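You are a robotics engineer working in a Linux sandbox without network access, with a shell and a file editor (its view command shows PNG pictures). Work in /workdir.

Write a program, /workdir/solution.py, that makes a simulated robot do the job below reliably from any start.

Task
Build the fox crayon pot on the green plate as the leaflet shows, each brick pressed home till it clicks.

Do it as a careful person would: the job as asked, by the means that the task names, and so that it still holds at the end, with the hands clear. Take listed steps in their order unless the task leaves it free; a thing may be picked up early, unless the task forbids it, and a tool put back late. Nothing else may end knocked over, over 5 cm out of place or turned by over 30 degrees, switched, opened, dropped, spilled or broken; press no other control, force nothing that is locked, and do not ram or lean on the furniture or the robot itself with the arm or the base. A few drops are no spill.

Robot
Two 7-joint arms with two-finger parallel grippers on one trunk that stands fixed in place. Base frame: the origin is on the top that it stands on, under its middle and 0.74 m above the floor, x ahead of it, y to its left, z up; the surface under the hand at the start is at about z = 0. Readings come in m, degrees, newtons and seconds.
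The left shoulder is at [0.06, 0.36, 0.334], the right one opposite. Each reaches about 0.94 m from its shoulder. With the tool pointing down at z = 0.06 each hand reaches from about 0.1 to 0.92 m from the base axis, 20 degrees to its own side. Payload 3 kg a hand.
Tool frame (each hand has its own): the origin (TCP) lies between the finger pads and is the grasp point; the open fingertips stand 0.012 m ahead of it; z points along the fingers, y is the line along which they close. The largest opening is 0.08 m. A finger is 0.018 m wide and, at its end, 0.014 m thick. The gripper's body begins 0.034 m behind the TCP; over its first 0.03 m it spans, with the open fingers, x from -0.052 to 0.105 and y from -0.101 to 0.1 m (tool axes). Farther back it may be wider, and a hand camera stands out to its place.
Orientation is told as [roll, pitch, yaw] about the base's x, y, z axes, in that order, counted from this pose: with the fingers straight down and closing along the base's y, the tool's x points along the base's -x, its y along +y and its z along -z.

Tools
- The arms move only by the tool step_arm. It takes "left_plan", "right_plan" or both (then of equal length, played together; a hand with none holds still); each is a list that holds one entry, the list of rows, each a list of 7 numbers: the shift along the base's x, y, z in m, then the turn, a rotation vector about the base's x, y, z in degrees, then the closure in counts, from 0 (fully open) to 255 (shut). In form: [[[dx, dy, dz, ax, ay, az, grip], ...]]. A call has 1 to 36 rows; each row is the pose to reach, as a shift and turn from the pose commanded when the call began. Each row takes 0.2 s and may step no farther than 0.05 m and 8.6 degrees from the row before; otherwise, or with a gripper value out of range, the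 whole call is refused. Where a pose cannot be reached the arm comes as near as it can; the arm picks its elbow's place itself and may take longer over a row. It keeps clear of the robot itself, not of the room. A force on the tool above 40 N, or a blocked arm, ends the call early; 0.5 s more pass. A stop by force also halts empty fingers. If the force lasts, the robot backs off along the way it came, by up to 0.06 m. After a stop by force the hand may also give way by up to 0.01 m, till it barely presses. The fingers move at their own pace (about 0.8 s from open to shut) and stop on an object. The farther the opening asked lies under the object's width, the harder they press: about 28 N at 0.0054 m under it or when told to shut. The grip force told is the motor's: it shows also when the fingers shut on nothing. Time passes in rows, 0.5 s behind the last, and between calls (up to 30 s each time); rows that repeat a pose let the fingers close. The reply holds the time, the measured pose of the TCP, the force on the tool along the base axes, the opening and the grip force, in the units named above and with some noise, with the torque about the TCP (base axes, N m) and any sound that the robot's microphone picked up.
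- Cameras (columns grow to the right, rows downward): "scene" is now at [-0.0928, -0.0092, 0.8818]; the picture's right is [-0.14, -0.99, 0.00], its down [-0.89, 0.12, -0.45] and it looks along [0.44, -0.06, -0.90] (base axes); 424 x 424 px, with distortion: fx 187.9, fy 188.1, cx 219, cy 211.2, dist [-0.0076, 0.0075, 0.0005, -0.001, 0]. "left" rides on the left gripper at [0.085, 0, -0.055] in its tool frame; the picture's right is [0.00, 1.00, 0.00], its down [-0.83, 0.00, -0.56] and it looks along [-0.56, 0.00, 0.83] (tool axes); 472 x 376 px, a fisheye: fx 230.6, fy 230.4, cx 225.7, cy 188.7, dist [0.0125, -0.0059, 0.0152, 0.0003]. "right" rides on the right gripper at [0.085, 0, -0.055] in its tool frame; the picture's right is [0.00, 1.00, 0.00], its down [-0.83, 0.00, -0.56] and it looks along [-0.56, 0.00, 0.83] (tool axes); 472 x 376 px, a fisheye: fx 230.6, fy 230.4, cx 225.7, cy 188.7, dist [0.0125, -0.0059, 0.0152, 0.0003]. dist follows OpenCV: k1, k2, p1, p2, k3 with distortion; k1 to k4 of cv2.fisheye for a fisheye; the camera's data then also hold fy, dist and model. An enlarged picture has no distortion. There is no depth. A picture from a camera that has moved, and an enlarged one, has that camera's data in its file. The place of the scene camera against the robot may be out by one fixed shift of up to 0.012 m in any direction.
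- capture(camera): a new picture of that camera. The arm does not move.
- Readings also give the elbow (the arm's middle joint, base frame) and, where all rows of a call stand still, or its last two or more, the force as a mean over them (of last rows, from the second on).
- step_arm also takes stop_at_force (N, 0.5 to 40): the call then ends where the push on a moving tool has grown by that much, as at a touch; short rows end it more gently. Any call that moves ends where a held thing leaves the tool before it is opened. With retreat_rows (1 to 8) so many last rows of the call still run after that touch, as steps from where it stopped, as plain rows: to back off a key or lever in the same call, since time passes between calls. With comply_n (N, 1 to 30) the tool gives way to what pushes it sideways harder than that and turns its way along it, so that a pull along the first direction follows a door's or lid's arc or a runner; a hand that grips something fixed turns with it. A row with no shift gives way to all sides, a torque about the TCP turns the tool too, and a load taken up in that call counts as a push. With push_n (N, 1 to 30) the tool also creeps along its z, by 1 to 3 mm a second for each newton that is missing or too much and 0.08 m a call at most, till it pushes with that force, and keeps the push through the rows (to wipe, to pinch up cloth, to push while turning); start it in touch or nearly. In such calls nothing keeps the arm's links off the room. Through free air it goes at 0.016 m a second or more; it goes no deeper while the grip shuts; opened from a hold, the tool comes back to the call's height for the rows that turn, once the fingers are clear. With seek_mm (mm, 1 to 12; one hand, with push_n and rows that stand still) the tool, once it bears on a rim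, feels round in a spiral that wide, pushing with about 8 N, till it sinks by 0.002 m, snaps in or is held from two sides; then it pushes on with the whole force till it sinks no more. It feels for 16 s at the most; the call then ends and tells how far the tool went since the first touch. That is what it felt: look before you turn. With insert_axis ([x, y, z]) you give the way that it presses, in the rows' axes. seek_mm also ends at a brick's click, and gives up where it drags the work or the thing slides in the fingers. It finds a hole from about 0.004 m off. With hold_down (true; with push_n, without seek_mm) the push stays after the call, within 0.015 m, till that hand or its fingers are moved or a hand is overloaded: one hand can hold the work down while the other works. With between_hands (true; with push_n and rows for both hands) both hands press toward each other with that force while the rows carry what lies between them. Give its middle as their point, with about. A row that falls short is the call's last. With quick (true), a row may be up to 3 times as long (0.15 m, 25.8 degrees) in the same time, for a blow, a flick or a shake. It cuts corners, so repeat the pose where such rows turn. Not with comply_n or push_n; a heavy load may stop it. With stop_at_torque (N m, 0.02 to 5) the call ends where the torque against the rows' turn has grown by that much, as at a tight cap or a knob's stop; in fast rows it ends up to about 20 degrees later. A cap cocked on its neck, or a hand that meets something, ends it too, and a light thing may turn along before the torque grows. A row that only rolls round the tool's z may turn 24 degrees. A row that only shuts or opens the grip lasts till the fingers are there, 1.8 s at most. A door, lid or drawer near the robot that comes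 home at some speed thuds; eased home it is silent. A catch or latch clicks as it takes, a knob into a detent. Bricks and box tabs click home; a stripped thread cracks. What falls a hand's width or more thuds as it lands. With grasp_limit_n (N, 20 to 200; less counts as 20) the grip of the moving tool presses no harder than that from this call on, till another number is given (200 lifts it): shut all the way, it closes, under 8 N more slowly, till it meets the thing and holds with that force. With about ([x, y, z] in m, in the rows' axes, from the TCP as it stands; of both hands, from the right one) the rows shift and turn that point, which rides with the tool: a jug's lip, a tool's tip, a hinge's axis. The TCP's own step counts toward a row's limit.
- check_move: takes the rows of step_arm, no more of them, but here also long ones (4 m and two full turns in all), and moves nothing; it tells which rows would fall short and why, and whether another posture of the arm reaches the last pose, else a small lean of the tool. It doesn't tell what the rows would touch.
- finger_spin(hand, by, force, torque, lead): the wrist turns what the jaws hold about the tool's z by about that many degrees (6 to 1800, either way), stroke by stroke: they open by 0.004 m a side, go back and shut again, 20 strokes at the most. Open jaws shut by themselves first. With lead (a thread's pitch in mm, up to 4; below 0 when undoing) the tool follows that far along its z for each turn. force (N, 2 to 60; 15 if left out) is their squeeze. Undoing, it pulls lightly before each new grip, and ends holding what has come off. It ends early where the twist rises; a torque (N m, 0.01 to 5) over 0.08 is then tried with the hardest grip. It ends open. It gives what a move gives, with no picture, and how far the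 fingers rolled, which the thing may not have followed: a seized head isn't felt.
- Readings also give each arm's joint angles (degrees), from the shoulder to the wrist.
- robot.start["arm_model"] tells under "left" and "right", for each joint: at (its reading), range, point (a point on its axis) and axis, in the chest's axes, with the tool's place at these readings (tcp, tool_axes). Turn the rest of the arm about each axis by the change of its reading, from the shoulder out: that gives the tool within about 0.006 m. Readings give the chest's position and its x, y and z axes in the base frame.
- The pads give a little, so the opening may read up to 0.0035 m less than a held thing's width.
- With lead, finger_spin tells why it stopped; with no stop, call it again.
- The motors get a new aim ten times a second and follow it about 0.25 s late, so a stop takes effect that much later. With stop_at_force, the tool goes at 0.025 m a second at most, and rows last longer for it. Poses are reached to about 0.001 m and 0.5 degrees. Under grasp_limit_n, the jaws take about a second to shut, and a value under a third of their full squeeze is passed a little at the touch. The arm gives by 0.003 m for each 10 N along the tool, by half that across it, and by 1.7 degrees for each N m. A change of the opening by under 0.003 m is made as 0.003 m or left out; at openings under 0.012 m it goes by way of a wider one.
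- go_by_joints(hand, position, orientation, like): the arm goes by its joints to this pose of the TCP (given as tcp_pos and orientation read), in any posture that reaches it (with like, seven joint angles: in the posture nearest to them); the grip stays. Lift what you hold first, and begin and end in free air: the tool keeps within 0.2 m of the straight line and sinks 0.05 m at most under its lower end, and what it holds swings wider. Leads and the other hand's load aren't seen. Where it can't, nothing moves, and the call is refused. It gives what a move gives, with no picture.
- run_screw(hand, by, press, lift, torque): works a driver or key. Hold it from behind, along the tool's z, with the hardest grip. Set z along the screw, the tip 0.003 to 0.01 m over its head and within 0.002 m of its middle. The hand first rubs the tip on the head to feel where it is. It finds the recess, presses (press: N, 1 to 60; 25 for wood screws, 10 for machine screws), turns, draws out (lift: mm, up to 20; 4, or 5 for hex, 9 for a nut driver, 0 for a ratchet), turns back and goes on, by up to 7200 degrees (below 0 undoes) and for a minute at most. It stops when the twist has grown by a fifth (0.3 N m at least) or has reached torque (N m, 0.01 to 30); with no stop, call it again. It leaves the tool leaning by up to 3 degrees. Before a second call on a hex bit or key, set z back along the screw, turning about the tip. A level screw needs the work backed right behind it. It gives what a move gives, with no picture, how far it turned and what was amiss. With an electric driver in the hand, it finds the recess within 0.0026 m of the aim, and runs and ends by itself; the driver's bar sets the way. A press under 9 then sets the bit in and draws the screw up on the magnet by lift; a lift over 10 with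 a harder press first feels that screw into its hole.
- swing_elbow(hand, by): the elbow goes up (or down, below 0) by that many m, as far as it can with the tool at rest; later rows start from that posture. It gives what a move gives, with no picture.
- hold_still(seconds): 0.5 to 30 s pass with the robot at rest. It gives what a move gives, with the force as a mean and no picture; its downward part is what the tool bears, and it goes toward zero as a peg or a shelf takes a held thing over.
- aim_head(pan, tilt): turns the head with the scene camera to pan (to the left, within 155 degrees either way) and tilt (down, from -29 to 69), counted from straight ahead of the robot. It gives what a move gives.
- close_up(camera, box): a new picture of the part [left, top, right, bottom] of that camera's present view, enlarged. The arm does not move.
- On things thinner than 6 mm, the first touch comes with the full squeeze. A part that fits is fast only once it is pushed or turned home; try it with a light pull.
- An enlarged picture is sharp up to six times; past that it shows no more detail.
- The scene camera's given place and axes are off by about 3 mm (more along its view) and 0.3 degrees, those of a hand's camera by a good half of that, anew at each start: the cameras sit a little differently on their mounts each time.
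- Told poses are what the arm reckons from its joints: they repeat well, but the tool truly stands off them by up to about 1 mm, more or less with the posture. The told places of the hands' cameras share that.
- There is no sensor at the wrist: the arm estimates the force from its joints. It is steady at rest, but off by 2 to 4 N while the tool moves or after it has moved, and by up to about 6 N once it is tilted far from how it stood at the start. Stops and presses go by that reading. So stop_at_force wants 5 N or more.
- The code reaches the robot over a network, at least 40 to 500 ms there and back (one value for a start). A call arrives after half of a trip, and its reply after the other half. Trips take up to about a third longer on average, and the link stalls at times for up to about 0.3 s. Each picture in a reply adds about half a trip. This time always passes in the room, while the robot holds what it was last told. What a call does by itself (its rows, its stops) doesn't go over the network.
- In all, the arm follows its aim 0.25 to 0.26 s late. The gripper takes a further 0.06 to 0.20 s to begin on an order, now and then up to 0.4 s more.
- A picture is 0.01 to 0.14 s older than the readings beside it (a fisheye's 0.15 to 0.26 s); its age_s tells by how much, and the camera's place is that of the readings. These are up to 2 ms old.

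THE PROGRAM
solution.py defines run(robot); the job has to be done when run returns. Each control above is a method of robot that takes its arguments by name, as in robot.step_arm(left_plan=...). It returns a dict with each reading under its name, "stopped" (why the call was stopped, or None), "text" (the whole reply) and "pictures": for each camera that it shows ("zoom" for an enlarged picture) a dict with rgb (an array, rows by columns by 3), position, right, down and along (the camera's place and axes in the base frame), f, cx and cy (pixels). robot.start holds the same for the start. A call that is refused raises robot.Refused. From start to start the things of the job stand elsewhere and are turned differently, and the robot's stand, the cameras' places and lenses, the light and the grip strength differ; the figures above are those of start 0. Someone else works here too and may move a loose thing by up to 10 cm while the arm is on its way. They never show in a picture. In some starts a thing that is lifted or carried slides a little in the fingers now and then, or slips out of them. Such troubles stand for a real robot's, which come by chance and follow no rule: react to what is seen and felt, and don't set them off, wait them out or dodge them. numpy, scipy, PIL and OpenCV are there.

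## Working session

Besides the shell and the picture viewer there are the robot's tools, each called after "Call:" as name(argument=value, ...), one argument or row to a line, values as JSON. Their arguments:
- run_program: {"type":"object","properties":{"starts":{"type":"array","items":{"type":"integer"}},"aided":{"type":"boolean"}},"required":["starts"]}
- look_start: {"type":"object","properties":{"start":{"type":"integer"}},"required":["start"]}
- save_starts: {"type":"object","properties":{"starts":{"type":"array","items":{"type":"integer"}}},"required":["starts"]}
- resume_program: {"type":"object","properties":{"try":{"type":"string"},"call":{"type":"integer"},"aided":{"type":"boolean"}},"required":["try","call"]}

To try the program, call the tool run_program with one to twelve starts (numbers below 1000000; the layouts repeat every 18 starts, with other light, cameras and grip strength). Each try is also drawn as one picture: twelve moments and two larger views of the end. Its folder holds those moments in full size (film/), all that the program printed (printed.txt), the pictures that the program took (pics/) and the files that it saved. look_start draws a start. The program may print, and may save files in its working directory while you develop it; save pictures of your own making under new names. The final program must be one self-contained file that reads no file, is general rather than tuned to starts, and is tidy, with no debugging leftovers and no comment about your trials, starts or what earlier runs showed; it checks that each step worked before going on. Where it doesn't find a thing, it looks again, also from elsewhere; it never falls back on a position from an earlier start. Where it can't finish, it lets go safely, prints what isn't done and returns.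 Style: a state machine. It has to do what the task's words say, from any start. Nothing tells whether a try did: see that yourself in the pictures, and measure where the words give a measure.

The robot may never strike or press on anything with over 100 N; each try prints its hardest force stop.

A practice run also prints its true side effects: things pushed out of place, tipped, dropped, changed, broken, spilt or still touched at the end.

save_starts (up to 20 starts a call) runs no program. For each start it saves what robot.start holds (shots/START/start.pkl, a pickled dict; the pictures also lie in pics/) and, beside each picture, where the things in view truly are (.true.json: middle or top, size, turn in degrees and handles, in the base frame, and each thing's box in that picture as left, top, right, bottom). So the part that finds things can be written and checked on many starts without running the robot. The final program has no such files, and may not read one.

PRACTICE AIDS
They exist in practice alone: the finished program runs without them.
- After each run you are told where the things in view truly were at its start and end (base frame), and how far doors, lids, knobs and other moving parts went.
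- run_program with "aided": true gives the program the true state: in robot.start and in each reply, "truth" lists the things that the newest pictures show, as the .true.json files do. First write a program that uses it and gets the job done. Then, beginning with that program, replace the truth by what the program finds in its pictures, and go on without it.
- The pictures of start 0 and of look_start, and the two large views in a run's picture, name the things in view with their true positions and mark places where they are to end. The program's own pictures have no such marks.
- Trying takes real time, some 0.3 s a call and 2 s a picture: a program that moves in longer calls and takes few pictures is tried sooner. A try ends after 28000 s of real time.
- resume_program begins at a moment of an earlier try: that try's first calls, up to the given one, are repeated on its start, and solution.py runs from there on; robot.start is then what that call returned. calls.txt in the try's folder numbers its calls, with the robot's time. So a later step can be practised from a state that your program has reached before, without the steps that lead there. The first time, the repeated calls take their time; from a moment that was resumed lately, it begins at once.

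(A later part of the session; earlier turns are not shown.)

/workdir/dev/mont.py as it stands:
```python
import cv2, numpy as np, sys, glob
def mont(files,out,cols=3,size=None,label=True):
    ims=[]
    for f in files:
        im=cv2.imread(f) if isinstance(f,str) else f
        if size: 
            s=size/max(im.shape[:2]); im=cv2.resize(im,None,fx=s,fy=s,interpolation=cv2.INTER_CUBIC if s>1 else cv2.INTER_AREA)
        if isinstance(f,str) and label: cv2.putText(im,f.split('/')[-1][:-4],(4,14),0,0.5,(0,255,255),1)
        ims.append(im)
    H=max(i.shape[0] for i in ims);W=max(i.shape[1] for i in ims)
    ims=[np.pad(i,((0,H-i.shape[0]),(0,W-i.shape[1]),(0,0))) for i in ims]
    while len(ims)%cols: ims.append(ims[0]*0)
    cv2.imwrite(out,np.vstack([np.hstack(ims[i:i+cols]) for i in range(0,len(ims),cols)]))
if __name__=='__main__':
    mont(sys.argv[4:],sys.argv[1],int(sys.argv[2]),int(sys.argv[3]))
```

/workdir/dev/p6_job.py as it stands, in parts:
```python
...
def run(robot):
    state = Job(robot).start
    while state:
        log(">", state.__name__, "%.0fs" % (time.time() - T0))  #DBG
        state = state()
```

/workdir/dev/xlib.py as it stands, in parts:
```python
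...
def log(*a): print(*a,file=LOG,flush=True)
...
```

Call:
run_program(
  starts=[3,5,6,7,19,20],
)

```text
start 3: the program crashed; ended at 437 s after 281 calls; force stops 1, the hardest at 40 N; side effects: fox pot is still touched; picture: runs/018_start3/film.png
truly, at the start (base frame, m): green base plate middle [0.34, 0.167, 0.005], turned -87.0 degrees; white two-by-four brick middle [0.424, 0.014, 0.018], turned -116.0 degrees; white two-by-two brick middle [0.322, -0.001, 0.018], turned 128.0 degrees; white two-by-two brick middle [0.16, -0.022, 0.012], turned -151.0 degrees; orange two-by-two brick middle [0.318, -0.095, 0.018], turned 159.0 degrees; orange two-by-four brick middle [0.446, -0.181, 0.018], turned -31.0 degrees; orange two-by-four brick middle [0.309, 0.445, 0.018], turned 87.0 degrees; orange two-by-four brick middle [0.353, -0.161, 0.018], turned 147.0 degrees; orange two-by-four brick middle [0.205, 0.559, 0.016], turned -55.0 degrees; orange two-by-four brick middle [0.229, 0.372, 0.018], turned 5.0 degrees; orange two-by-four brick middle [0.471, -0.111, 0.018], turned 174.0 degrees; black round brick middle [0.382, 0.564, 0.018], turned 141.0 degrees; orange two-by-two brick middle [0.434, 0.325, 0.018], turned 81.0 degrees; orange two-by-four brick middle [0.329, 0.541, 0.018], turned 87.0 degrees; orange two-by-four brick middle [0.368, 0.363, 0.018], turned -104.0 degrees; orange two-by-two brick middle [0.219, -0.229, 0.018], turned -85.0 degrees
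truly, at the end (base frame, m): green base plate middle [0.337, 0.169, 0.005], turned -88.0 degrees; white two-by-four brick middle [0.306, 0.168, 0.018], turned 2.0 degrees; white two-by-two brick middle [0.32, 0.2, 0.018], turned -178.0 degrees; white two-by-two brick middle [0.323, 0.136, 0.018], turned -88.0 degrees; orange two-by-two brick middle [0.318, -0.095, 0.018], turned 159.0 degrees; orange two-by-four brick middle [0.368, 0.202, 0.037], turned 2.0 degrees; orange two-by-four brick middle [0.386, 0.155, 0.037], turned 92.0 degrees; orange two-by-four brick middle [0.339, 0.137, 0.037], turned -178.0 degrees; orange two-by-four brick middle [0.205, 0.559, 0.016], turned -55.0 degrees; orange two-by-four brick middle [0.229, 0.372, 0.018], turned 5.0 degrees; orange two-by-four brick middle [0.385, 0.187, 0.018], turned -88.0 degrees; black round brick middle [0.29, 0.167, 0.037], turned -178.0 degrees; orange two-by-two brick middle [0.352, 0.202, 0.018], turned 92.0 degrees; orange two-by-four brick middle [0.321, 0.184, 0.037], turned 92.0 degrees; orange two-by-four brick middle [0.371, 0.138, 0.018], turned 2.0 degrees; orange two-by-two brick middle [0.219, -0.229, 0.018], turned -85.0 degrees
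Traceback (most recent call last):
  File "solution.py", line 1534, in run
    state = state()
  File "solution.py", line 1404, in carry
    arrived = arm.move(*scene.route(arm, hover, hover[2, 3]))
  File "solution.py", line 784, in move
    if not self.step(poses[:count], **options):
           ~~~~~~~~~^^^^^^^^^^^^^^^^^^^^^^^^^^
  File "solution.py", line 772, in step
    reply = self.robot.step_arm(**{f"{self.side}_plan": [self.rows(poses)]}, **options)
Refused: row 10 steps farther than a row can; nothing moved

start 5: the program ran to its end; ended at 766 s after 500 calls; force stops 1, the hardest at 94 N; side effects: pressed on the robot itself with the arm or base; picture: runs/018_start5/film.png
truly, at the start (base frame, m): green base plate middle [0.358, -0.061, 0.005], turned -153.0 degrees; white two-by-four brick middle [0.334, -0.38, 0.018], turned -52.0 degrees; white two-by-two brick middle [0.41, -0.423, 0.018], turned -108.0 degrees; white two-by-two brick middle [0.106, -0.216, 0.012], turned 92.0 degrees; orange two-by-two brick middle [0.355, -0.222, 0.018], turned -89.0 degrees; orange two-by-four brick middle [0.214, -0.408, 0.018], turned 6.0 degrees; orange two-by-four brick middle [0.472, 0.275, 0.018], turned -82.0 degrees; orange two-by-four brick middle [0.354, -0.3, 0.018], turned -89.0 degrees; orange two-by-four brick middle [0.293, 0.224, 0.018], turned 64.0 degrees; orange two-by-four brick middle [0.21, 0.162, 0.017], turned 115.0 degrees; orange two-by-four brick middle [0.432, -0.313, 0.018], turned -112.0 degrees; black round brick middle [0.416, 0.312, 0.018], turned -160.0 degrees; orange two-by-two brick middle [0.438, 0.193, 0.018], turned 105.0 degrees; orange two-by-four brick middle [0.316, 0.33, 0.018], turned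 -88.0 degrees; orange two-by-four brick middle [0.306, 0.131, 0.018], turned 86.0 degrees; orange two-by-two brick middle [0.25, -0.346, 0.018], turned 66.0 degrees
truly, at the end (base frame, m): green base plate middle [0.362, -0.065, 0.005], turned -153.0 degrees; white two-by-four brick middle [0.334, -0.08, 0.018], turned -153.0 degrees; white two-by-two brick middle [0.334, -0.044, 0.018], turned -63.0 degrees; orange two-by-two brick middle [0.362, -0.029, 0.018], turned -153.0 degrees; orange two-by-four brick middle [0.398, -0.029, 0.057], turned 117.0 degrees; orange two-by-four brick middle [0.398, -0.029, 0.018], turned -63.0 degrees; orange two-by-four brick middle [0.377, -0.094, 0.037], turned -153.0 degrees; orange two-by-four brick middle [0.377, -0.022, 0.037], turned 27.0 degrees; orange two-by-four brick middle [0.405, -0.08, 0.057], turned 27.0 degrees; orange two-by-four brick middle [0.341, -0.058, 0.037], turned -63.0 degrees; black round brick middle [0.319, -0.087, 0.037], turned 117.0 degrees; orange two-by-two brick middle [0.362, -0.03, 0.057], turned -63.0 degrees; orange two-by-four brick middle [0.412, -0.058, 0.037], turned -63.0 degrees; orange two-by-four brick middle [0.405, -0.08, 0.018], turned 27.0 degrees; orange two-by-two brick middle [0.348, -0.072, 0.057], turned -153.0 degrees; blue round brick middle [0.334, -0.044, 0.057], turned -63.0 degrees
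Stopped, as finding the brick failed 3 times. Not done: step 10: blue round brick at studs (6, 3); step 11: brown slope brick at studs (2, 3); step 11: brown slope brick at studs (6, 3); step 12: white round brick at studs (4, 7)

start 6: the program ran to its end; ended at 902 s after 497 calls; force stops 2, the hardest at 40 N; side effects: pressed on wallx- with the arm or base; picture: runs/018_start6/film.png
truly, at the start (base frame, m): green base plate middle [0.358, 0.159, 0.005], turned 151.0 degrees; white two-by-four brick middle [0.319, -0.013, 0.018], turned 89.0 degrees; white two-by-two brick middle [0.471, -0.048, 0.018], turned 3.0 degrees; white two-by-two brick middle [0.157, 0.061, 0.012], turned 130.0 degrees; orange two-by-two brick middle [0.466, 0.003, 0.018], turned -179.0 degrees; orange two-by-four brick middle [0.422, -0.227, 0.018], turned 113.0 degrees; orange two-by-four brick middle [0.261, 0.329, 0.018], turned 176.0 degrees; orange two-by-four brick middle [0.378, -0.075, 0.018], turned -88.0 degrees; orange two-by-four brick middle [0.229, 0.482, 0.018], turned 48.0 degrees; orange two-by-four brick middle [0.235, 0.394, 0.018], turned 146.0 degrees; orange two-by-four brick middle [0.369, -0.145, 0.018], turned 166.0 degrees; black round brick middle [0.379, 0.549, 0.018], turned -88.0 degrees; orange two-by-two brick middle [0.469, 0.32, 0.018], turned 159.0 degrees; orange two-by-four brick middle [0.316, 0.538, 0.018], turned -90.0 degrees; orange two-by-four brick middle [0.397, 0.363, 0.018], turned -27.0 degrees; orange two-by-two brick middle [0.219, -0.211, 0.018], turned 161.0 degrees
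truly, at the end (base frame, m): green base plate middle [0.361, 0.165, 0.005], turned 151.0 degrees; white two-by-four brick middle [0.333, 0.181, 0.018], turned 151.0 degrees; white two-by-two brick middle [0.332, 0.145, 0.018], turned -119.0 degrees; white two-by-two brick middle [0.362, 0.201, 0.018], turned 151.0 degrees; orange two-by-two brick middle [0.391, 0.186, 0.057], turned -29.0 degrees; orange two-by-four brick middle [0.405, 0.178, 0.037], turned 151.0 degrees; orange two-by-four brick middle [0.395, 0.128, 0.037], turned -119.0 degrees; orange two-by-four brick middle [0.411, 0.156, 0.018], turned -119.0 degrees; orange two-by-four brick middle [0.374, 0.122, 0.057], turned 151.0 degrees; orange two-by-four brick middle [0.411, 0.156, 0.057], turned 61.0 degrees; orange two-by-four brick middle [0.346, 0.137, 0.037], turned 151.0 degrees; black round brick middle [0.319, 0.188, 0.037], turned -119.0 degrees; orange two-by-two brick middle [0.39, 0.186, 0.018], turned 151.0 degrees; orange two-by-four brick middle [0.355, 0.187, 0.037], turned -119.0 degrees; orange two-by-four brick middle [0.374, 0.122, 0.018], turned -29.0 degrees; orange two-by-two brick middle [0.347, 0.173, 0.057], turned 151.0 degrees
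Not sure: the finished pot could not be made out in the last look.
The fox crayon pot is built.

start 7: the program crashed; ended at 777 s after 562 calls; force stops 1, the hardest at 40 N; side effects: fox pot is still touched; picture: runs/018_start7/film.png
truly, at the start (base frame, m): green base plate middle [0.362, 0.021, 0.005], turned 111.0 degrees; white two-by-four brick middle [0.319, -0.194, 0.018], turned 146.0 degrees; white two-by-two brick middle [0.307, -0.285, 0.018], turned 8.0 degrees; white two-by-two brick middle [0.174, -0.148, 0.012], turned 107.0 degrees; orange two-by-two brick middle [0.389, -0.146, 0.018], turned 85.0 degrees; orange two-by-four brick middle [0.438, -0.215, 0.018], turned 86.0 degrees; orange two-by-four brick middle [0.343, 0.277, 0.018], turned 125.0 degrees; orange two-by-four brick middle [0.453, -0.369, 0.018], turned -71.0 degrees; orange two-by-four brick middle [0.439, 0.26, 0.018], turned -160.0 degrees; orange two-by-four brick middle [0.251, 0.303, 0.018], turned -114.0 degrees; orange two-by-four brick middle [0.378, -0.322, 0.018], turned -74.0 degrees; black round brick middle [0.394, 0.404, 0.018], turned 18.0 degrees; orange two-by-two brick middle [0.253, 0.216, 0.018], turned 15.0 degrees; orange two-by-four brick middle [0.319, 0.381, 0.018], turned -91.0 degrees; orange two-by-four brick middle [0.404, 0.164, 0.018], turned 110.0 degrees; orange two-by-two brick middle [0.218, -0.33, 0.018], turned 3.0 degrees
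truly, at the end (base frame, m): green base plate middle [0.365, 0.023, 0.005], turned 111.0 degrees; white two-by-four brick middle [0.335, 0.012, 0.018], turned 21.0 degrees; white two-by-two brick middle [0.361, -0.012, 0.018], turned 111.0 degrees; white two-by-two brick middle [0.339, 0.048, 0.018], turned -159.0 degrees; orange two-by-two brick middle [0.369, 0.059, 0.018], turned 21.0 degrees; orange two-by-four brick middle [0.345, 0.033, 0.037], turned 111.0 degrees; orange two-by-four brick middle [0.404, 0.055, 0.018], turned 111.0 degrees; orange two-by-four brick middle [0.416, 0.025, 0.037], turned -69.0 degrees; orange two-by-four brick middle [0.376, -0.007, 0.037], turned 21.0 degrees; orange two-by-four brick middle [0.404, 0.055, 0.057], turned -69.0 degrees; orange two-by-four brick middle [0.384, 0.065, 0.037], turned -159.0 degrees; black round brick middle [0.32, 0.006, 0.037], turned -69.0 degrees; orange two-by-two brick middle [0.369, 0.059, 0.057], turned -69.0 degrees; orange two-by-four brick middle [0.406, 0.005, 0.057], turned -159.0 degrees; orange two-by-four brick middle [0.406, 0.005, 0.018], turned 21.0 degrees; orange two-by-two brick middle [0.35, 0.018, 0.057], turned 111.0 degrees
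Traceback (most recent call last):
  File "solution.py", line 1534, in run
    state = state()
  File "solution.py", line 1437, in enter
    arm.step([self.over_seat(lift) for lift in (0.0075, 0.0075, 0.0052, 0.0029, 0.0005, 0.0005, 0.0005)])
    ~~~~~~~~^^^^^^^^^^^^^^^^^^^^^^^^^^^^^^^^^^^^^^^^^^^^^^^^^^^^^^^^^^^^^^^^^^^^^^^^^^^^^^^^^^^^^^^^^^^^^
  File "solution.py", line 772, in step
    reply = self.robot.step_arm(**{f"{self.side}_plan": [self.rows(poses)]}, **options)
Refused: row 1 steps farther than a row can; nothing moved

start 19: the program ran to its end; ended at 661 s after 487 calls; force stops 0; side effects: none; picture: runs/018_start19/film.png
truly, at the start (base frame, m): green base plate middle [0.278, 0.03, 0.005], turned 120.0 degrees; white two-by-four brick middle [0.353, -0.171, 0.018], turned 63.0 degrees; white two-by-two brick middle [0.472, -0.199, 0.018], turned -114.0 degrees; white two-by-two brick middle [0.169, -0.236, 0.012], turned -150.0 degrees; orange two-by-two brick middle [0.46, -0.362, 0.018], turned -63.0 degrees; orange two-by-four brick middle [0.443, -0.13, 0.018], turned 133.0 degrees; orange two-by-four brick middle [0.295, 0.185, 0.018], turned 103.0 degrees; orange two-by-four brick middle [0.348, -0.28, 0.018], turned 116.0 degrees; orange two-by-four brick middle [0.453, 0.221, 0.018], turned -84.0 degrees; orange two-by-four brick middle [0.224, 0.212, 0.018], turned 173.0 degrees; orange two-by-four brick middle [0.471, -0.277, 0.018], turned -92.0 degrees; black round brick middle [0.468, 0.348, 0.018], turned -161.0 degrees; orange two-by-two brick middle [0.287, 0.354, 0.018], turned -114.0 degrees; orange two-by-four brick middle [0.262, 0.416, 0.018], turned -174.0 degrees; orange two-by-four brick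 middle [0.373, 0.259, 0.018], turned 90.0 degrees; orange two-by-two brick middle [0.261, -0.363, 0.018], turned 15.0 degrees
truly, at the end (base frame, m): green base plate middle [0.28, 0.033, 0.005], turned 121.0 degrees; white two-by-four brick middle [0.253, 0.017, 0.018], turned 31.0 degrees; white two-by-two brick middle [0.25, 0.052, 0.018], turned 31.0 degrees; orange two-by-two brick middle [0.277, 0.069, 0.018], turned -59.0 degrees; orange two-by-four brick middle [0.297, 0.006, 0.037], turned 31.0 degrees; orange two-by-four brick middle [0.324, 0.022, 0.018], turned 31.0 degrees; orange two-by-four brick middle [0.313, 0.072, 0.018], turned 121.0 degrees; orange two-by-four brick middle [0.324, 0.022, 0.057], turned -149.0 degrees; orange two-by-four brick middle [0.291, 0.077, 0.037], turned 31.0 degrees; orange two-by-four brick middle [0.33, 0.044, 0.037], turned -59.0 degrees; black round brick middle [0.239, 0.008, 0.037], turned 121.0 degrees; orange two-by-two brick middle [0.277, 0.069, 0.057], turned 31.0 degrees; orange two-by-four brick middle [0.313, 0.072, 0.057], turned 121.0 degrees; orange two-by-four brick middle [0.258, 0.038, 0.037], turned 121.0 degrees; blue round brick middle [0.25, 0.052, 0.057], turned -59.0 degrees; blue round brick middle [0.208, 0.365, 0.015], turned -17.0 degrees
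Stopped, as finding the brick failed 3 times. Not done: step 10: blue round brick at studs (6, 3); step 11: brown slope brick at studs (2, 3); step 11: brown slope brick at studs (6, 3); step 12: white round brick at studs (4, 7)

start 20: the program ran to its end; ended at 789 s after 505 calls; force stops 1, the hardest at 40 N; side effects: none; picture: runs/018_start20/film.png
truly, at the start (base frame, m): green base plate middle [0.37, 0.087, 0.005], turned -92.0 degrees; white two-by-four brick middle [0.46, -0.097, 0.018], turned -102.0 degrees; white two-by-two brick middle [0.319, -0.31, 0.018], turned -136.0 degrees; white two-by-two brick middle [0.266, -0.033, 0.015], turned -17.0 degrees; orange two-by-two brick middle [0.389, -0.086, 0.018], turned -24.0 degrees; orange two-by-four brick middle [0.455, -0.189, 0.018], turned -69.0 degrees; orange two-by-four brick middle [0.318, 0.274, 0.018], turned -91.0 degrees; orange two-by-four brick middle [0.378, -0.175, 0.018], turned -88.0 degrees; orange two-by-four brick middle [0.235, 0.336, 0.018], turned 45.0 degrees; orange two-by-four brick middle [0.246, 0.258, 0.018], turned -164.0 degrees; orange two-by-four brick middle [0.316, -0.17, 0.018], turned -67.0 degrees; black round brick middle [0.439, 0.26, 0.018], turned 33.0 degrees; orange two-by-two brick middle [0.432, 0.325, 0.018], turned 36.0 degrees; orange two-by-four brick middle [0.304, 0.378, 0.018], turned 87.0 degrees; orange two-by-four brick middle [0.38, 0.303, 0.018], turned 93.0 degrees; orange two-by-two brick middle [0.227, -0.235, 0.018], turned 81.0 degrees
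truly, at the end (base frame, m): green base plate middle [0.378, 0.09, 0.005], turned -92.0 degrees; white two-by-four brick middle [0.346, 0.091, 0.018], turned 178.0 degrees; white two-by-two brick middle [0.361, 0.059, 0.018], turned -92.0 degrees; white two-by-two brick middle [0.363, 0.123, 0.018], turned -2.0 degrees; orange two-by-two brick middle [0.395, 0.121, 0.018], turned 88.0 degrees; orange two-by-four brick middle [0.409, 0.057, 0.057], turned -2.0 degrees; orange two-by-four brick middle [0.363, 0.107, 0.037], turned -92.0 degrees; orange two-by-four brick middle [0.427, 0.104, 0.018], turned -92.0 degrees; orange two-by-four brick middle [0.427, 0.104, 0.057], turned 88.0 degrees; orange two-by-four brick middle [0.426, 0.072, 0.037], turned -92.0 degrees; orange two-by-four brick middle [0.409, 0.057, 0.018], turned -2.0 degrees; black round brick middle [0.33, 0.092, 0.037], turned 88.0 degrees; orange two-by-two brick middle [0.396, 0.121, 0.057], turned 88.0 degrees; orange two-by-four brick middle [0.411, 0.121, 0.037], turned 178.0 degrees; orange two-by-four brick middle [0.377, 0.058, 0.037], turned 178.0 degrees; orange two-by-two brick middle [0.362, 0.091, 0.057], turned -2.0 degrees
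Not sure: the finished pot could not be made out in the last look.
The fox crayon pot is built.
```

```bash
cd /workdir/dev && cat > an.sh <<'EOF'
#!/bin/bash
# an.sh run... : anomalies only
for r in "$@"; do echo "== $r"; grep -nE 'elbow|stopped|LOST|UNSEEN|SILENT|BACK OFF|thud|pop|check |^survey|^inspect \[\]|MOVES|find_work|miss [0-9]{2}|miss [5-9]' $r/log.txt | sed -E 's/  +/ /g; s/\(the readings.*//; s/ hand would fall short//; s/the force on the tool/force/' | cut -c1-${W:-170} | head -${N:-40}; done
EOF
chmod +x an.sh; ./an.sh ../runs/018_start5 ../runs/018_start6
```

```text
== ../runs/018_start5
3:find_work (354.59 -62.69 2.65) y-63.03 t(-0.07 0.15) [np.float64(0.87)]
13:survey [('blackround', 1), ('blueround', 2), ('brownslope', 2), ('orangelong', 8), ('orangesquare', 3), ('whitelong', 1), ('whiteround', 1), ('whitesquare', 2)]
71: elbow right [-0.0971, -0.55, 0.5481] [0.3795, -0.55, 0.3999]
73: 153.1 left [0.1239, -0.2056, 0.1733] miss 46.4 F [-2.0, 1.6, 1.1] w 0.08 [42.8, 21.3, 41.6, 122.1, -20.9, 43.6, 17.6]
86: BACK OFF
251: elbow left [-0.086, 0.5651, 0.543] [0.3797, 0.4677, 0.3998]
274:grasp right MOVES orange long hold (8.18 0.00 23.11) y0.00 t(43.00 0.00) w 31.7 open 43.7 stretch 0.256 wind -23
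317: check right (252.31 -348.57 26.71) y-23.73 t(-15.57 6.51) 6 right: row 5 (row 5: the arm would meet the robot's body; short by 0.004 m and 0.0 degrees; another postu
318: check right (252.31 -348.57 26.71) y156.27 t(-15.57 6.51) 3 right: row 2 (row 2: joint 4 at its end (1 is at the shoulder); short by 0.004 m and 0.0 degrees; another
320:grasp right MOVES orange square hold (-0.00 -12.07 22.88) y-90.00 t(-0.00 -25.00) w 31.7 open 47.7 stretch 0.225 wind -71
364: 693.8 right [0.2286, 0.202, 0.1908] miss 115.3 F [0.1, 0.9, -1.5] w 0.0368 [-68.7, -21.5, 140.4, 118.1, 18.9, 46.5, -7.3]
367: check right (217.27 319.56 29.16) y-26.28 t(-10.61 19.96) 4 right: row 1, 2, 3, 4 (row 1: the arm would meet the other arm; short by 0.037 m and 21.0 degrees; anothe
368: check right (218.49 327.72 30.11) y13.07 t(-14.09 -3.27) 5 right: row 1, 2, 3, 4, 5 (row 1: the arm would meet the other arm; short by 0.023 m and 19.0 degrees; anot
370: 696.1 right [0.229, 0.202, 0.1909] miss 439.1 F [-0.1, 1.1, -1.5] w 0.0368 [-68.7, -21.5, 140.4, 118.1, 18.9, 46.5, -7.3]
371: 699.6 right [0.229, 0.202, 0.1909] miss 705.6 F [-0.1, 1.2, -1.6] w 0.0368 [-68.7, -21.5, 140.4, 118.1, 18.9, 46.5, -7.3]
372: 703.2 right [0.229, 0.202, 0.1909] miss 795.0 F [-0.1, 1.1, -1.5] w 0.0368 [-68.7, -21.5, 140.4, 118.1, 18.9, 46.5, -7.3]
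373:survey [('blueround', 1), ('brownslope', 2), ('whiteround', 1)]
380: 718.8 right [0.229, 0.202, 0.1909] miss 115.6 F [-0.2, 0.0, -1.1] w 0.0368 [-68.7, -21.5, 140.4, 118.1, 18.9, 46.5, -7.3]
383: check right (216.98 319.41 29.13) y-26.29 t(-10.67 20.03) 4 right: row 1, 2, 3, 4 (row 1: the arm would meet the other arm; short by 0.056 m and 33.0 degrees; anothe
384: check right (218.20 327.57 30.09) y13.07 t(-14.16 -3.21) 5 right: row 1, 2, 3, 4, 5 (row 1: the arm would meet the other arm; short by 0.041 m and 33.0 degrees; anot
386: 721.0 right [0.229, 0.202, 0.1909] miss 368.0 F [-0.3, 0.0, -1.2] w 0.0368 [-68.7, -21.5, 140.4, 118.1, 18.9, 46.5, -7.3]
387: 724.5 right [0.229, 0.202, 0.1909] miss 633.5 F [-0.2, 0.0, -1.3] w 0.0368 [-68.7, -21.5, 140.4, 118.1, 18.9, 46.5, -7.3]
388: 728.3 right [0.229, 0.202, 0.1909] miss 795.0 F [-0.2, 0.0, -1.3] w 0.0368 [-68.7, -21.5, 140.4, 118.1, 18.9, 46.5, -7.3]
389:survey [('blueround', 1), ('brownslope', 1), ('whiteround', 1)]
395: 742.8 right [0.229, 0.2021, 0.1907] miss 115.2 F [-0.2, 0.4, -1.2] w 0.0368 [-68.7, -21.5, 140.4, 118.1, 18.9, 46.5, -7.3]
398: check right (216.95 319.43 29.13) y-26.27 t(-10.64 20.13) 4 right: row 1, 2, 3, 4 (row 1: the arm would meet the other arm; short by 0.037 m and 21.0 degrees; anothe
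399: check right (209.60 324.26 27.23) y-26.27 t(-10.64 20.13) 4 right: row 1, 2, 3, 4 (row 1: the arm would meet the other arm; short by 0.038 m and 21.0 degrees; anothe
400: check right (218.17 327.59 30.11) y13.08 t(-14.14 -3.11) 5 right: row 1, 2, 3, 4, 5 (row 1: the arm would meet the other arm; short by 0.023 m and 19.0 degrees; anot
402: 745.2 right [0.229, 0.2021, 0.1908] miss 495.0 F [-0.1, 0.4, -1.3] w 0.0368 [-68.7, -21.5, 140.4, 118.1, 18.9, 46.5, -7.3]
403: 749.2 right [0.229, 0.2021, 0.1908] miss 767.7 F [-0.1, 0.4, -1.3] w 0.0368 [-68.7, -21.5, 140.4, 118.1, 18.9, 46.5, -7.3]
404: 752.7 right [0.229, 0.2021, 0.1908] miss 795.1 F [-0.1, 0.5, -1.3] w 0.0368 [-68.7, -21.5, 140.4, 118.1, 18.9, 46.5, -7.3]
405: 761.5 left [0.3603, 0.1504, 0.2433] miss 0.0 F [0.7, 2.1, 0.5] w 0.0496 stopped in row 6 (right hand): force passed its limit at 94 N 
406:survey [('brownslope', 1), ('whiteround', 1)]
412: 766.1 left [0.3617, 0.1513, 0.2442] miss 0.0 F [0.2, 1.6, -0.1] w 0.0496 stopped in row 2 (right hand): the arm was blocked (forearm on the other arm); the commanded
== ../runs/018_start6
3:find_work (356.85 160.33 0.87) y-119.28 t(-0.05 -0.09) [np.float64(0.87)]
13:survey [('blackround', 1), ('blueround', 2), ('brownslope', 2), ('orangelong', 8), ('orangesquare', 3), ('whitelong', 1), ('whiteround', 1), ('whitesquare', 2)]
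169: elbow left [0.1369, 0.4419, 0.6409] [0.3161, 0.537, 0.0605]
171: elbow left [0.176, 0.473, 0.618] [0.3166, 0.537, 0.0256]
179: 349.2 left [0.3519, 0.1819, 0.0452] miss 0.0 F [0.2, -0.2, -0.8] w 0.0311 click stopped in row 5 (left hand): force passed its limit at 40 N 
197: 386.2 right [0.4032, 0.1745, 0.0486] miss 5.0 F [-0.1, -2.7, 11.3] w 0.0311 
228: elbow right [0.2902, -0.517, 0.505] [0.3824, -0.044, 0.2794]
229: 446.2 right [0.3824, -0.044, 0.2794] miss 0.0 F [-1.0, -1.0, -0.8] w 0.0504 stopped in row 10 (right hand): the arm was blocked (forearm on something outside); the c
236: elbow left [0.1691, 0.5109, 0.6019] [0.3804, 0.5485, 0.0255]
256: 495.4 left [0.3636, 0.1946, 0.0809] miss 85.2 F [1.5, 2.5, 2.3] w 0.0311 [-70.6, -27.4, 106.3, 152.7, 46.9, 45.8, -20.3]
259: check left (334.50 -13.52 28.94) y179.99 t(-14.85 -0.03) 5 left: row 2, 3, 4, 5 (row 2: the arm would meet the other arm; short by 0.058 m and 4.0 degrees; no clear 
270:inspect []
288: 561.1 right [0.2328, 0.3249, 0.1672] miss 25.0 F [0.5, 0.4, 0.4] w 0.0504 [28.1, 69.3, 74.3, 83.4, -67.0, 78.0, 31.3]
330: 644.9 right [0.2693, -0.1719, 0.2066] miss 0.0 F [0.5, 0.1, -1.9] w 0.037 stopped in row 3 (right hand): the arm was blocked (forearm on something outside); the comm
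331: check left (221.68 -204.62 24.70) y70.79 t(1.63 -0.83) 8 left: row 5, 6, 7, 8 (row 5: the arm would meet the other arm; short by 0.039 m and 5.0 degrees; no clear po
332: check right (220.35 -208.27 26.64) y-109.70 t(-3.30 -14.98) 3 right: row 2, 3 (row 2: the arm would meet the robot's body; short by 0.021 m and 0.0 degrees; another 
333: 647.9 right [0.2694, -0.1716, 0.2069] miss 0.0 F [0.6, 0.4, -2.3] w 0.037 stopped in row 2 (right hand): the arm was blocked (forearm on something outside); the comm
334: check left (220.35 -208.27 26.64) y70.30 t(-3.30 -14.98) 8 left: row 5, 6, 7, 8 (row 5: the arm would meet the other arm; short by 0.023 m and 3.0 degrees; no clear 
335: check left (222.26 -212.23 26.75) y160.73 t(-12.52 4.07) 8 left: row 5, 6, 7, 8 (row 5: the arm would meet the other arm; short by 0.08 m and 2.0 degrees; no clear p
336: check left (222.26 -212.23 26.75) y-19.27 t(-12.52 4.07) 8 left: row 5, 6, 7, 8 (row 5: the arm would meet the other arm; short by 0.046 m and 11.0 degrees; no clear
337: check right (222.26 -212.23 26.75) y160.73 t(-12.52 4.07) 4 right: row 3, 4 (row 3: the arm would meet the robot's body; short by 0.052 m and 0.0 degrees; another po
338: check right (222.26 -212.23 26.75) y-19.27 t(-12.52 4.07) 5 right: row 4, 5 (row 4: the arm would meet the robot's body; short by 0.048 m and 0.0 degrees; another po
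340:grasp right MOVES orange square hold (5.07 0.00 22.88) y0.00 t(25.00 0.00) w 31.7 open 47.7 stretch 0.237 wind -18
397: 788.6 left [0.332, 0.1442, 0.0802] miss 0.0 F [-1.2, 3.4, 3.1] w 0.0006 click stopped in row 4 (left hand): force passed its limit at 40 N 
```

```bash
cd /workdir/dev && tail -n 9 ../runs/018_start3/log.txt | cut -c1-220; echo; tail -n 12 ../runs/018_start7/log.txt | cut -c1-220
```

```text
DONE step 7: black round brick at studs (4, 1) clicked 420.2
> choose 550s
> inspect 550s
inspect [('orange', 'long', '(206.50 557.74 4.17) y125.13 t(-6.11 2.83)', np.float64(0.77))]
> choose 555s
> grasp 555s
grasp left builds orange long hold (0.00 0.00 20.20) y180.00 t(0.00 0.00) w 31.7 open 47.7 stretch 0.187 wind -63
   close (208.01 558.12 4.66) y124.84 t(-8.99 0.24) 0.95 [1.5 0.4 0.5]
> carry 565s

DONE step 11: brown slope brick at studs (2, 3) clicked 759.6
> choose 976s
> inspect 976s
inspect [('brown', 'slope', '(466.88 174.73 4.72) y121.63 t(-2.90 -1.39)', np.float64(0.86))]
> choose 979s
> grasp 979s
grasp left builds brown slope hold (-1.89 -0.00 22.12) y180.00 t(15.00 -0.00) w 31.7 open 47.7 stretch 0.337 wind 11
   close (466.25 173.58 6.29) y120.45 t(-0.36 0.37) 0.85 [-0.6 -1.2  1.6]
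> carry 985s
   measure 0.62 0.77 rel (2.09 0.75 33.39) y-0.60 t(-12.23 0.13) held (-8.81 -0.04 -19.88) y179.13 t(27.31 -0.16) work (365.08 22.79 1.12) y-69.32 t(0.06 0.15)
> enter 990s
   measure 0.77 0.80 rel (0.02 0.34 7.78) y0.82 t(11.12 -0.15) held (-8.67 -0.38 -19.63) y179.96 t(15.94 0.03) work (365.22 22.22 1.00) y-69.39 t(-0.06 0.34)
```

```bash
cd /workdir/dev && N=14 ./an.sh ../runs/018_start19 ../runs/018_start20 ../runs/018_start7 ../runs/018_start3| grep -v find_work; cd ../runs; python3 ../dev/mont.py /tmp/m.png 3 500 $(ls 018_start7/*.jpg | tail -3) $(ls 018_start20/*.jpg | tail -1) $(ls 018_start20/pics/*zoom.png | tail -1)  $(ls 018_start6/pics/*zoom.png | tail -1); tail -3 018_start20/log.txt 018_start6/log.txt | cut -c1-200
```

```text
== ../runs/018_start19
13: elbow right [0.1279, -0.4542, 0.6391] [0.3604, -0.1108, 0.3001]
14: elbow right [-0.001, -0.587, 0.561] [0.3597, -0.3908, 0.3004]
15:survey [('blackround', 1), ('blueround', 2), ('brownslope', 2), ('orangelong', 8), ('orangesquare', 3), ('whitelong', 1), ('whiteround', 1), ('whitesquare', 2)]
73: elbow right [-0.0569, -0.631, 0.4741] [0.3801, -0.5007, 0.4002]
75: 134.2 left [0.1793, -0.238, 0.1669] miss 26.4 F [0.1, 1.3, -0.3] w 0.0368 [-48.4, -39.5, 121.6, 111.0, 41.6, 54.4, -24.8]
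97: elbow right [0.139, -0.6571, 0.4461] [0.4598, -0.362, 0.0599]
259: elbow left [0.0439, 0.5549, 0.5959] [0.3267, 0.4336, 0.1603]
262: check left (277.78 417.22 27.88) y-174.14 t(-14.50 -1.35) 3 left: row 2, 3 (row 2: the arm would meet the robot's body; short by 0.006 m and 0.0 degrees; another pos
263: check left (264.85 415.90 27.78) y-174.14 t(-14.50 -1.35) 3 left: row 2, 3 (row 2: the arm would meet the robot's body; short by 0.025 m and 0.0 degrees; another pos
264: check left (264.85 415.90 27.78) y5.86 t(-14.50 -1.35) 7 left: row 6, 7 (row 6: the arm would meet the robot's body; short by 0.037 m and 0.0 degrees; another postur
265: check left (277.78 417.22 27.88) y5.86 t(-14.50 -1.35) 7 left: row 6, 7 (row 6: the arm would meet the robot's body; short by 0.019 m and 0.0 degrees; another postur
266: check left (286.74 418.13 27.95) y5.86 t(-14.50 -1.35) 7 left: row 6 (row 6: the arm would meet the robot's body; short by 0.009 m and 0.0 degrees; another posture o
268:grasp left MOVES orange long hold (5.07 0.00 22.88) y0.00 t(25.00 0.00) w 31.7 open 43.7 stretch 0.234 wind 36
== ../runs/018_start20
13:survey [('blackround', 1), ('blueround', 2), ('brownslope', 2), ('orangelong', 7), ('orangesquare', 3), ('whitelong', 2), ('whiteround', 1), ('whitesquare', 2)]
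235: 405.3 left [0.3312, 0.0897, 0.0455] miss 0.0 F [-0.4, 0.9, 4.6] w 0.0302 click stopped in row 8 (left hand): force passed its limit at 40 N 
263:grasp left MOVES orange long hold (8.18 0.00 23.11) y0.00 t(43.00 0.00) w 31.7 open 47.7 stretch 0.250 wind 97
265: elbow left [0.1989, 0.425, 0.6219] [0.2412, 0.3423, 0.0293]
327:grasp left MOVES blue round hold (6.77 -6.77 22.88) y-45.00 t(17.39 -17.39) w 31.7 open 47.7 stretch 0.231 wind 43
354: 601.5 left [0.1893, -0.2118, 0.1595] miss 27.4 F [0.9, -0.6, 1.2] w 0.0503 [26.4, 32.3, 53.4, 117.4, -35.1, 47.9, 23.5]
358:grasp left MOVES blue round hold (2.20 2.20 22.12) y-135.00 t(10.55 10.55) w 31.7 open 47.7 stretch 0.467 wind -0
362: 613.9 left [0.228, -0.2315, 0.0433] miss 0.0 F [0.9, 0.6, 1.6] w 0.0 stopped in row 3 (left hand): the held thing left the tool; the commanded pose is now the measur
364: elbow left [-0.075, 0.6181, 0.4819] [0.3794, 0.55, 0.4001]
369:grasp right MOVES blue round hold (5.07 0.00 22.88) y0.00 t(25.00 0.00) w 31.7 open 47.7 stretch 0.236 wind -21
396: elbow left [0.0068, 0.6458, 0.4831] [0.4224, 0.4653, 0.16]
401: elbow left [-0.017, 0.67, 0.4039] [0.3925, 0.4592, 0.0606]
440: 754.7 right [0.4313, -0.0924, 0.118] miss 0.0 F [-1.2, -1.5, -0.9] w 0.0 thud stopped in row 10 (right hand): the held thing left the tool; the commanded pose is now
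== ../runs/018_start7
13:survey [('blackround', 1), ('blueround', 2), ('brownslope', 2), ('orangelong', 8), ('orangesquare', 3), ('whitelong', 1), ('whiteround', 1), ('whitesquare', 2)]
157: elbow left [-0.0951, 0.552, 0.5482] [0.3797, 0.5502, 0.4]
176: elbow right [0.102, -0.4749, 0.6371] [0.418, -0.3173, 0.1599]
208: 349.6 right [0.4118, 0.036, 0.0456] miss 0.0 F [-0.9, -0.5, 0.9] w 0.0305 stopped in row 5 (right hand): force passed its limit at 40 N 
223: elbow left [0.1029, 0.59, 0.5619] [0.3948, 0.4043, 0.0607]
240: check left (318.96 380.56 26.74) y89.51 t(0.55 -0.12) 5 left: row 4, 5 (row 4: the arm would meet the robot's body; short by 0.029 m and 0.0 degrees; another posture
241: check left (319.08 393.56 26.72) y89.51 t(0.55 -0.12) 5 left: row 4, 5 (row 4: the arm would meet the robot's body; short by 0.027 m and 0.0 degrees; another posture
242: check left (318.85 367.56 26.77) y89.51 t(0.55 -0.12) 5 left: row 4, 5 (row 4: the arm would meet the robot's body; short by 0.03 m and 0.0 degrees; another posture 
243: check left (318.92 377.46 28.67) y89.66 t(0.65 14.88) 5 left: row 4 (row 4: the arm would meet the robot's body; short by 0.007 m and 0.0 degrees; another posture of
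244: check left (318.96 380.56 26.74) y-90.49 t(0.55 -0.12) 4 left: row 3, 4 (row 3: the arm would meet the robot's body; short by 0.029 m and 0.0 degrees; another postur
264:grasp left MOVES orange long hold (-0.00 -5.07 22.88) y-90.00 t(-0.00 -25.00) w 63.7 open 79.7 stretch 0.227 wind 38
305: 513.7 left [0.2201, -0.277, 0.1697] miss 36.7 F [0.6, 0.2, -0.9] w 0.0365 [35.1, 40.6, 47.8, 100.2, -35.8, 56.0, 23.5]
326:grasp left MOVES blue round hold (-0.00 -5.07 22.88) y-90.00 t(-0.00 -25.00) w 31.7 open 47.7 stretch 0.236 wind 32
== ../runs/018_start3
3: elbow right [-0.0991, -0.4201, 0.613] [0.3804, -0.3999, 0.3996]
14:survey [('blackround', 1), ('blueround', 2), ('brownslope', 2), ('orangelong', 8), ('orangesquare', 3), ('whitelong', 1), ('whiteround', 1), ('whitesquare', 2)]
173: elbow left [0.2089, 0.427, 0.6171] [0.3294, 0.5408, 0.0266]
199: BACK OFF
249: 417.5 left [0.291, 0.1651, 0.0449] miss 0.0 F [-1.3, 0.5, 1.3] w 0.0303 click stopped in row 8 (left hand): force passed its limit at 40 N tail: option used in invalid context -- 3
```

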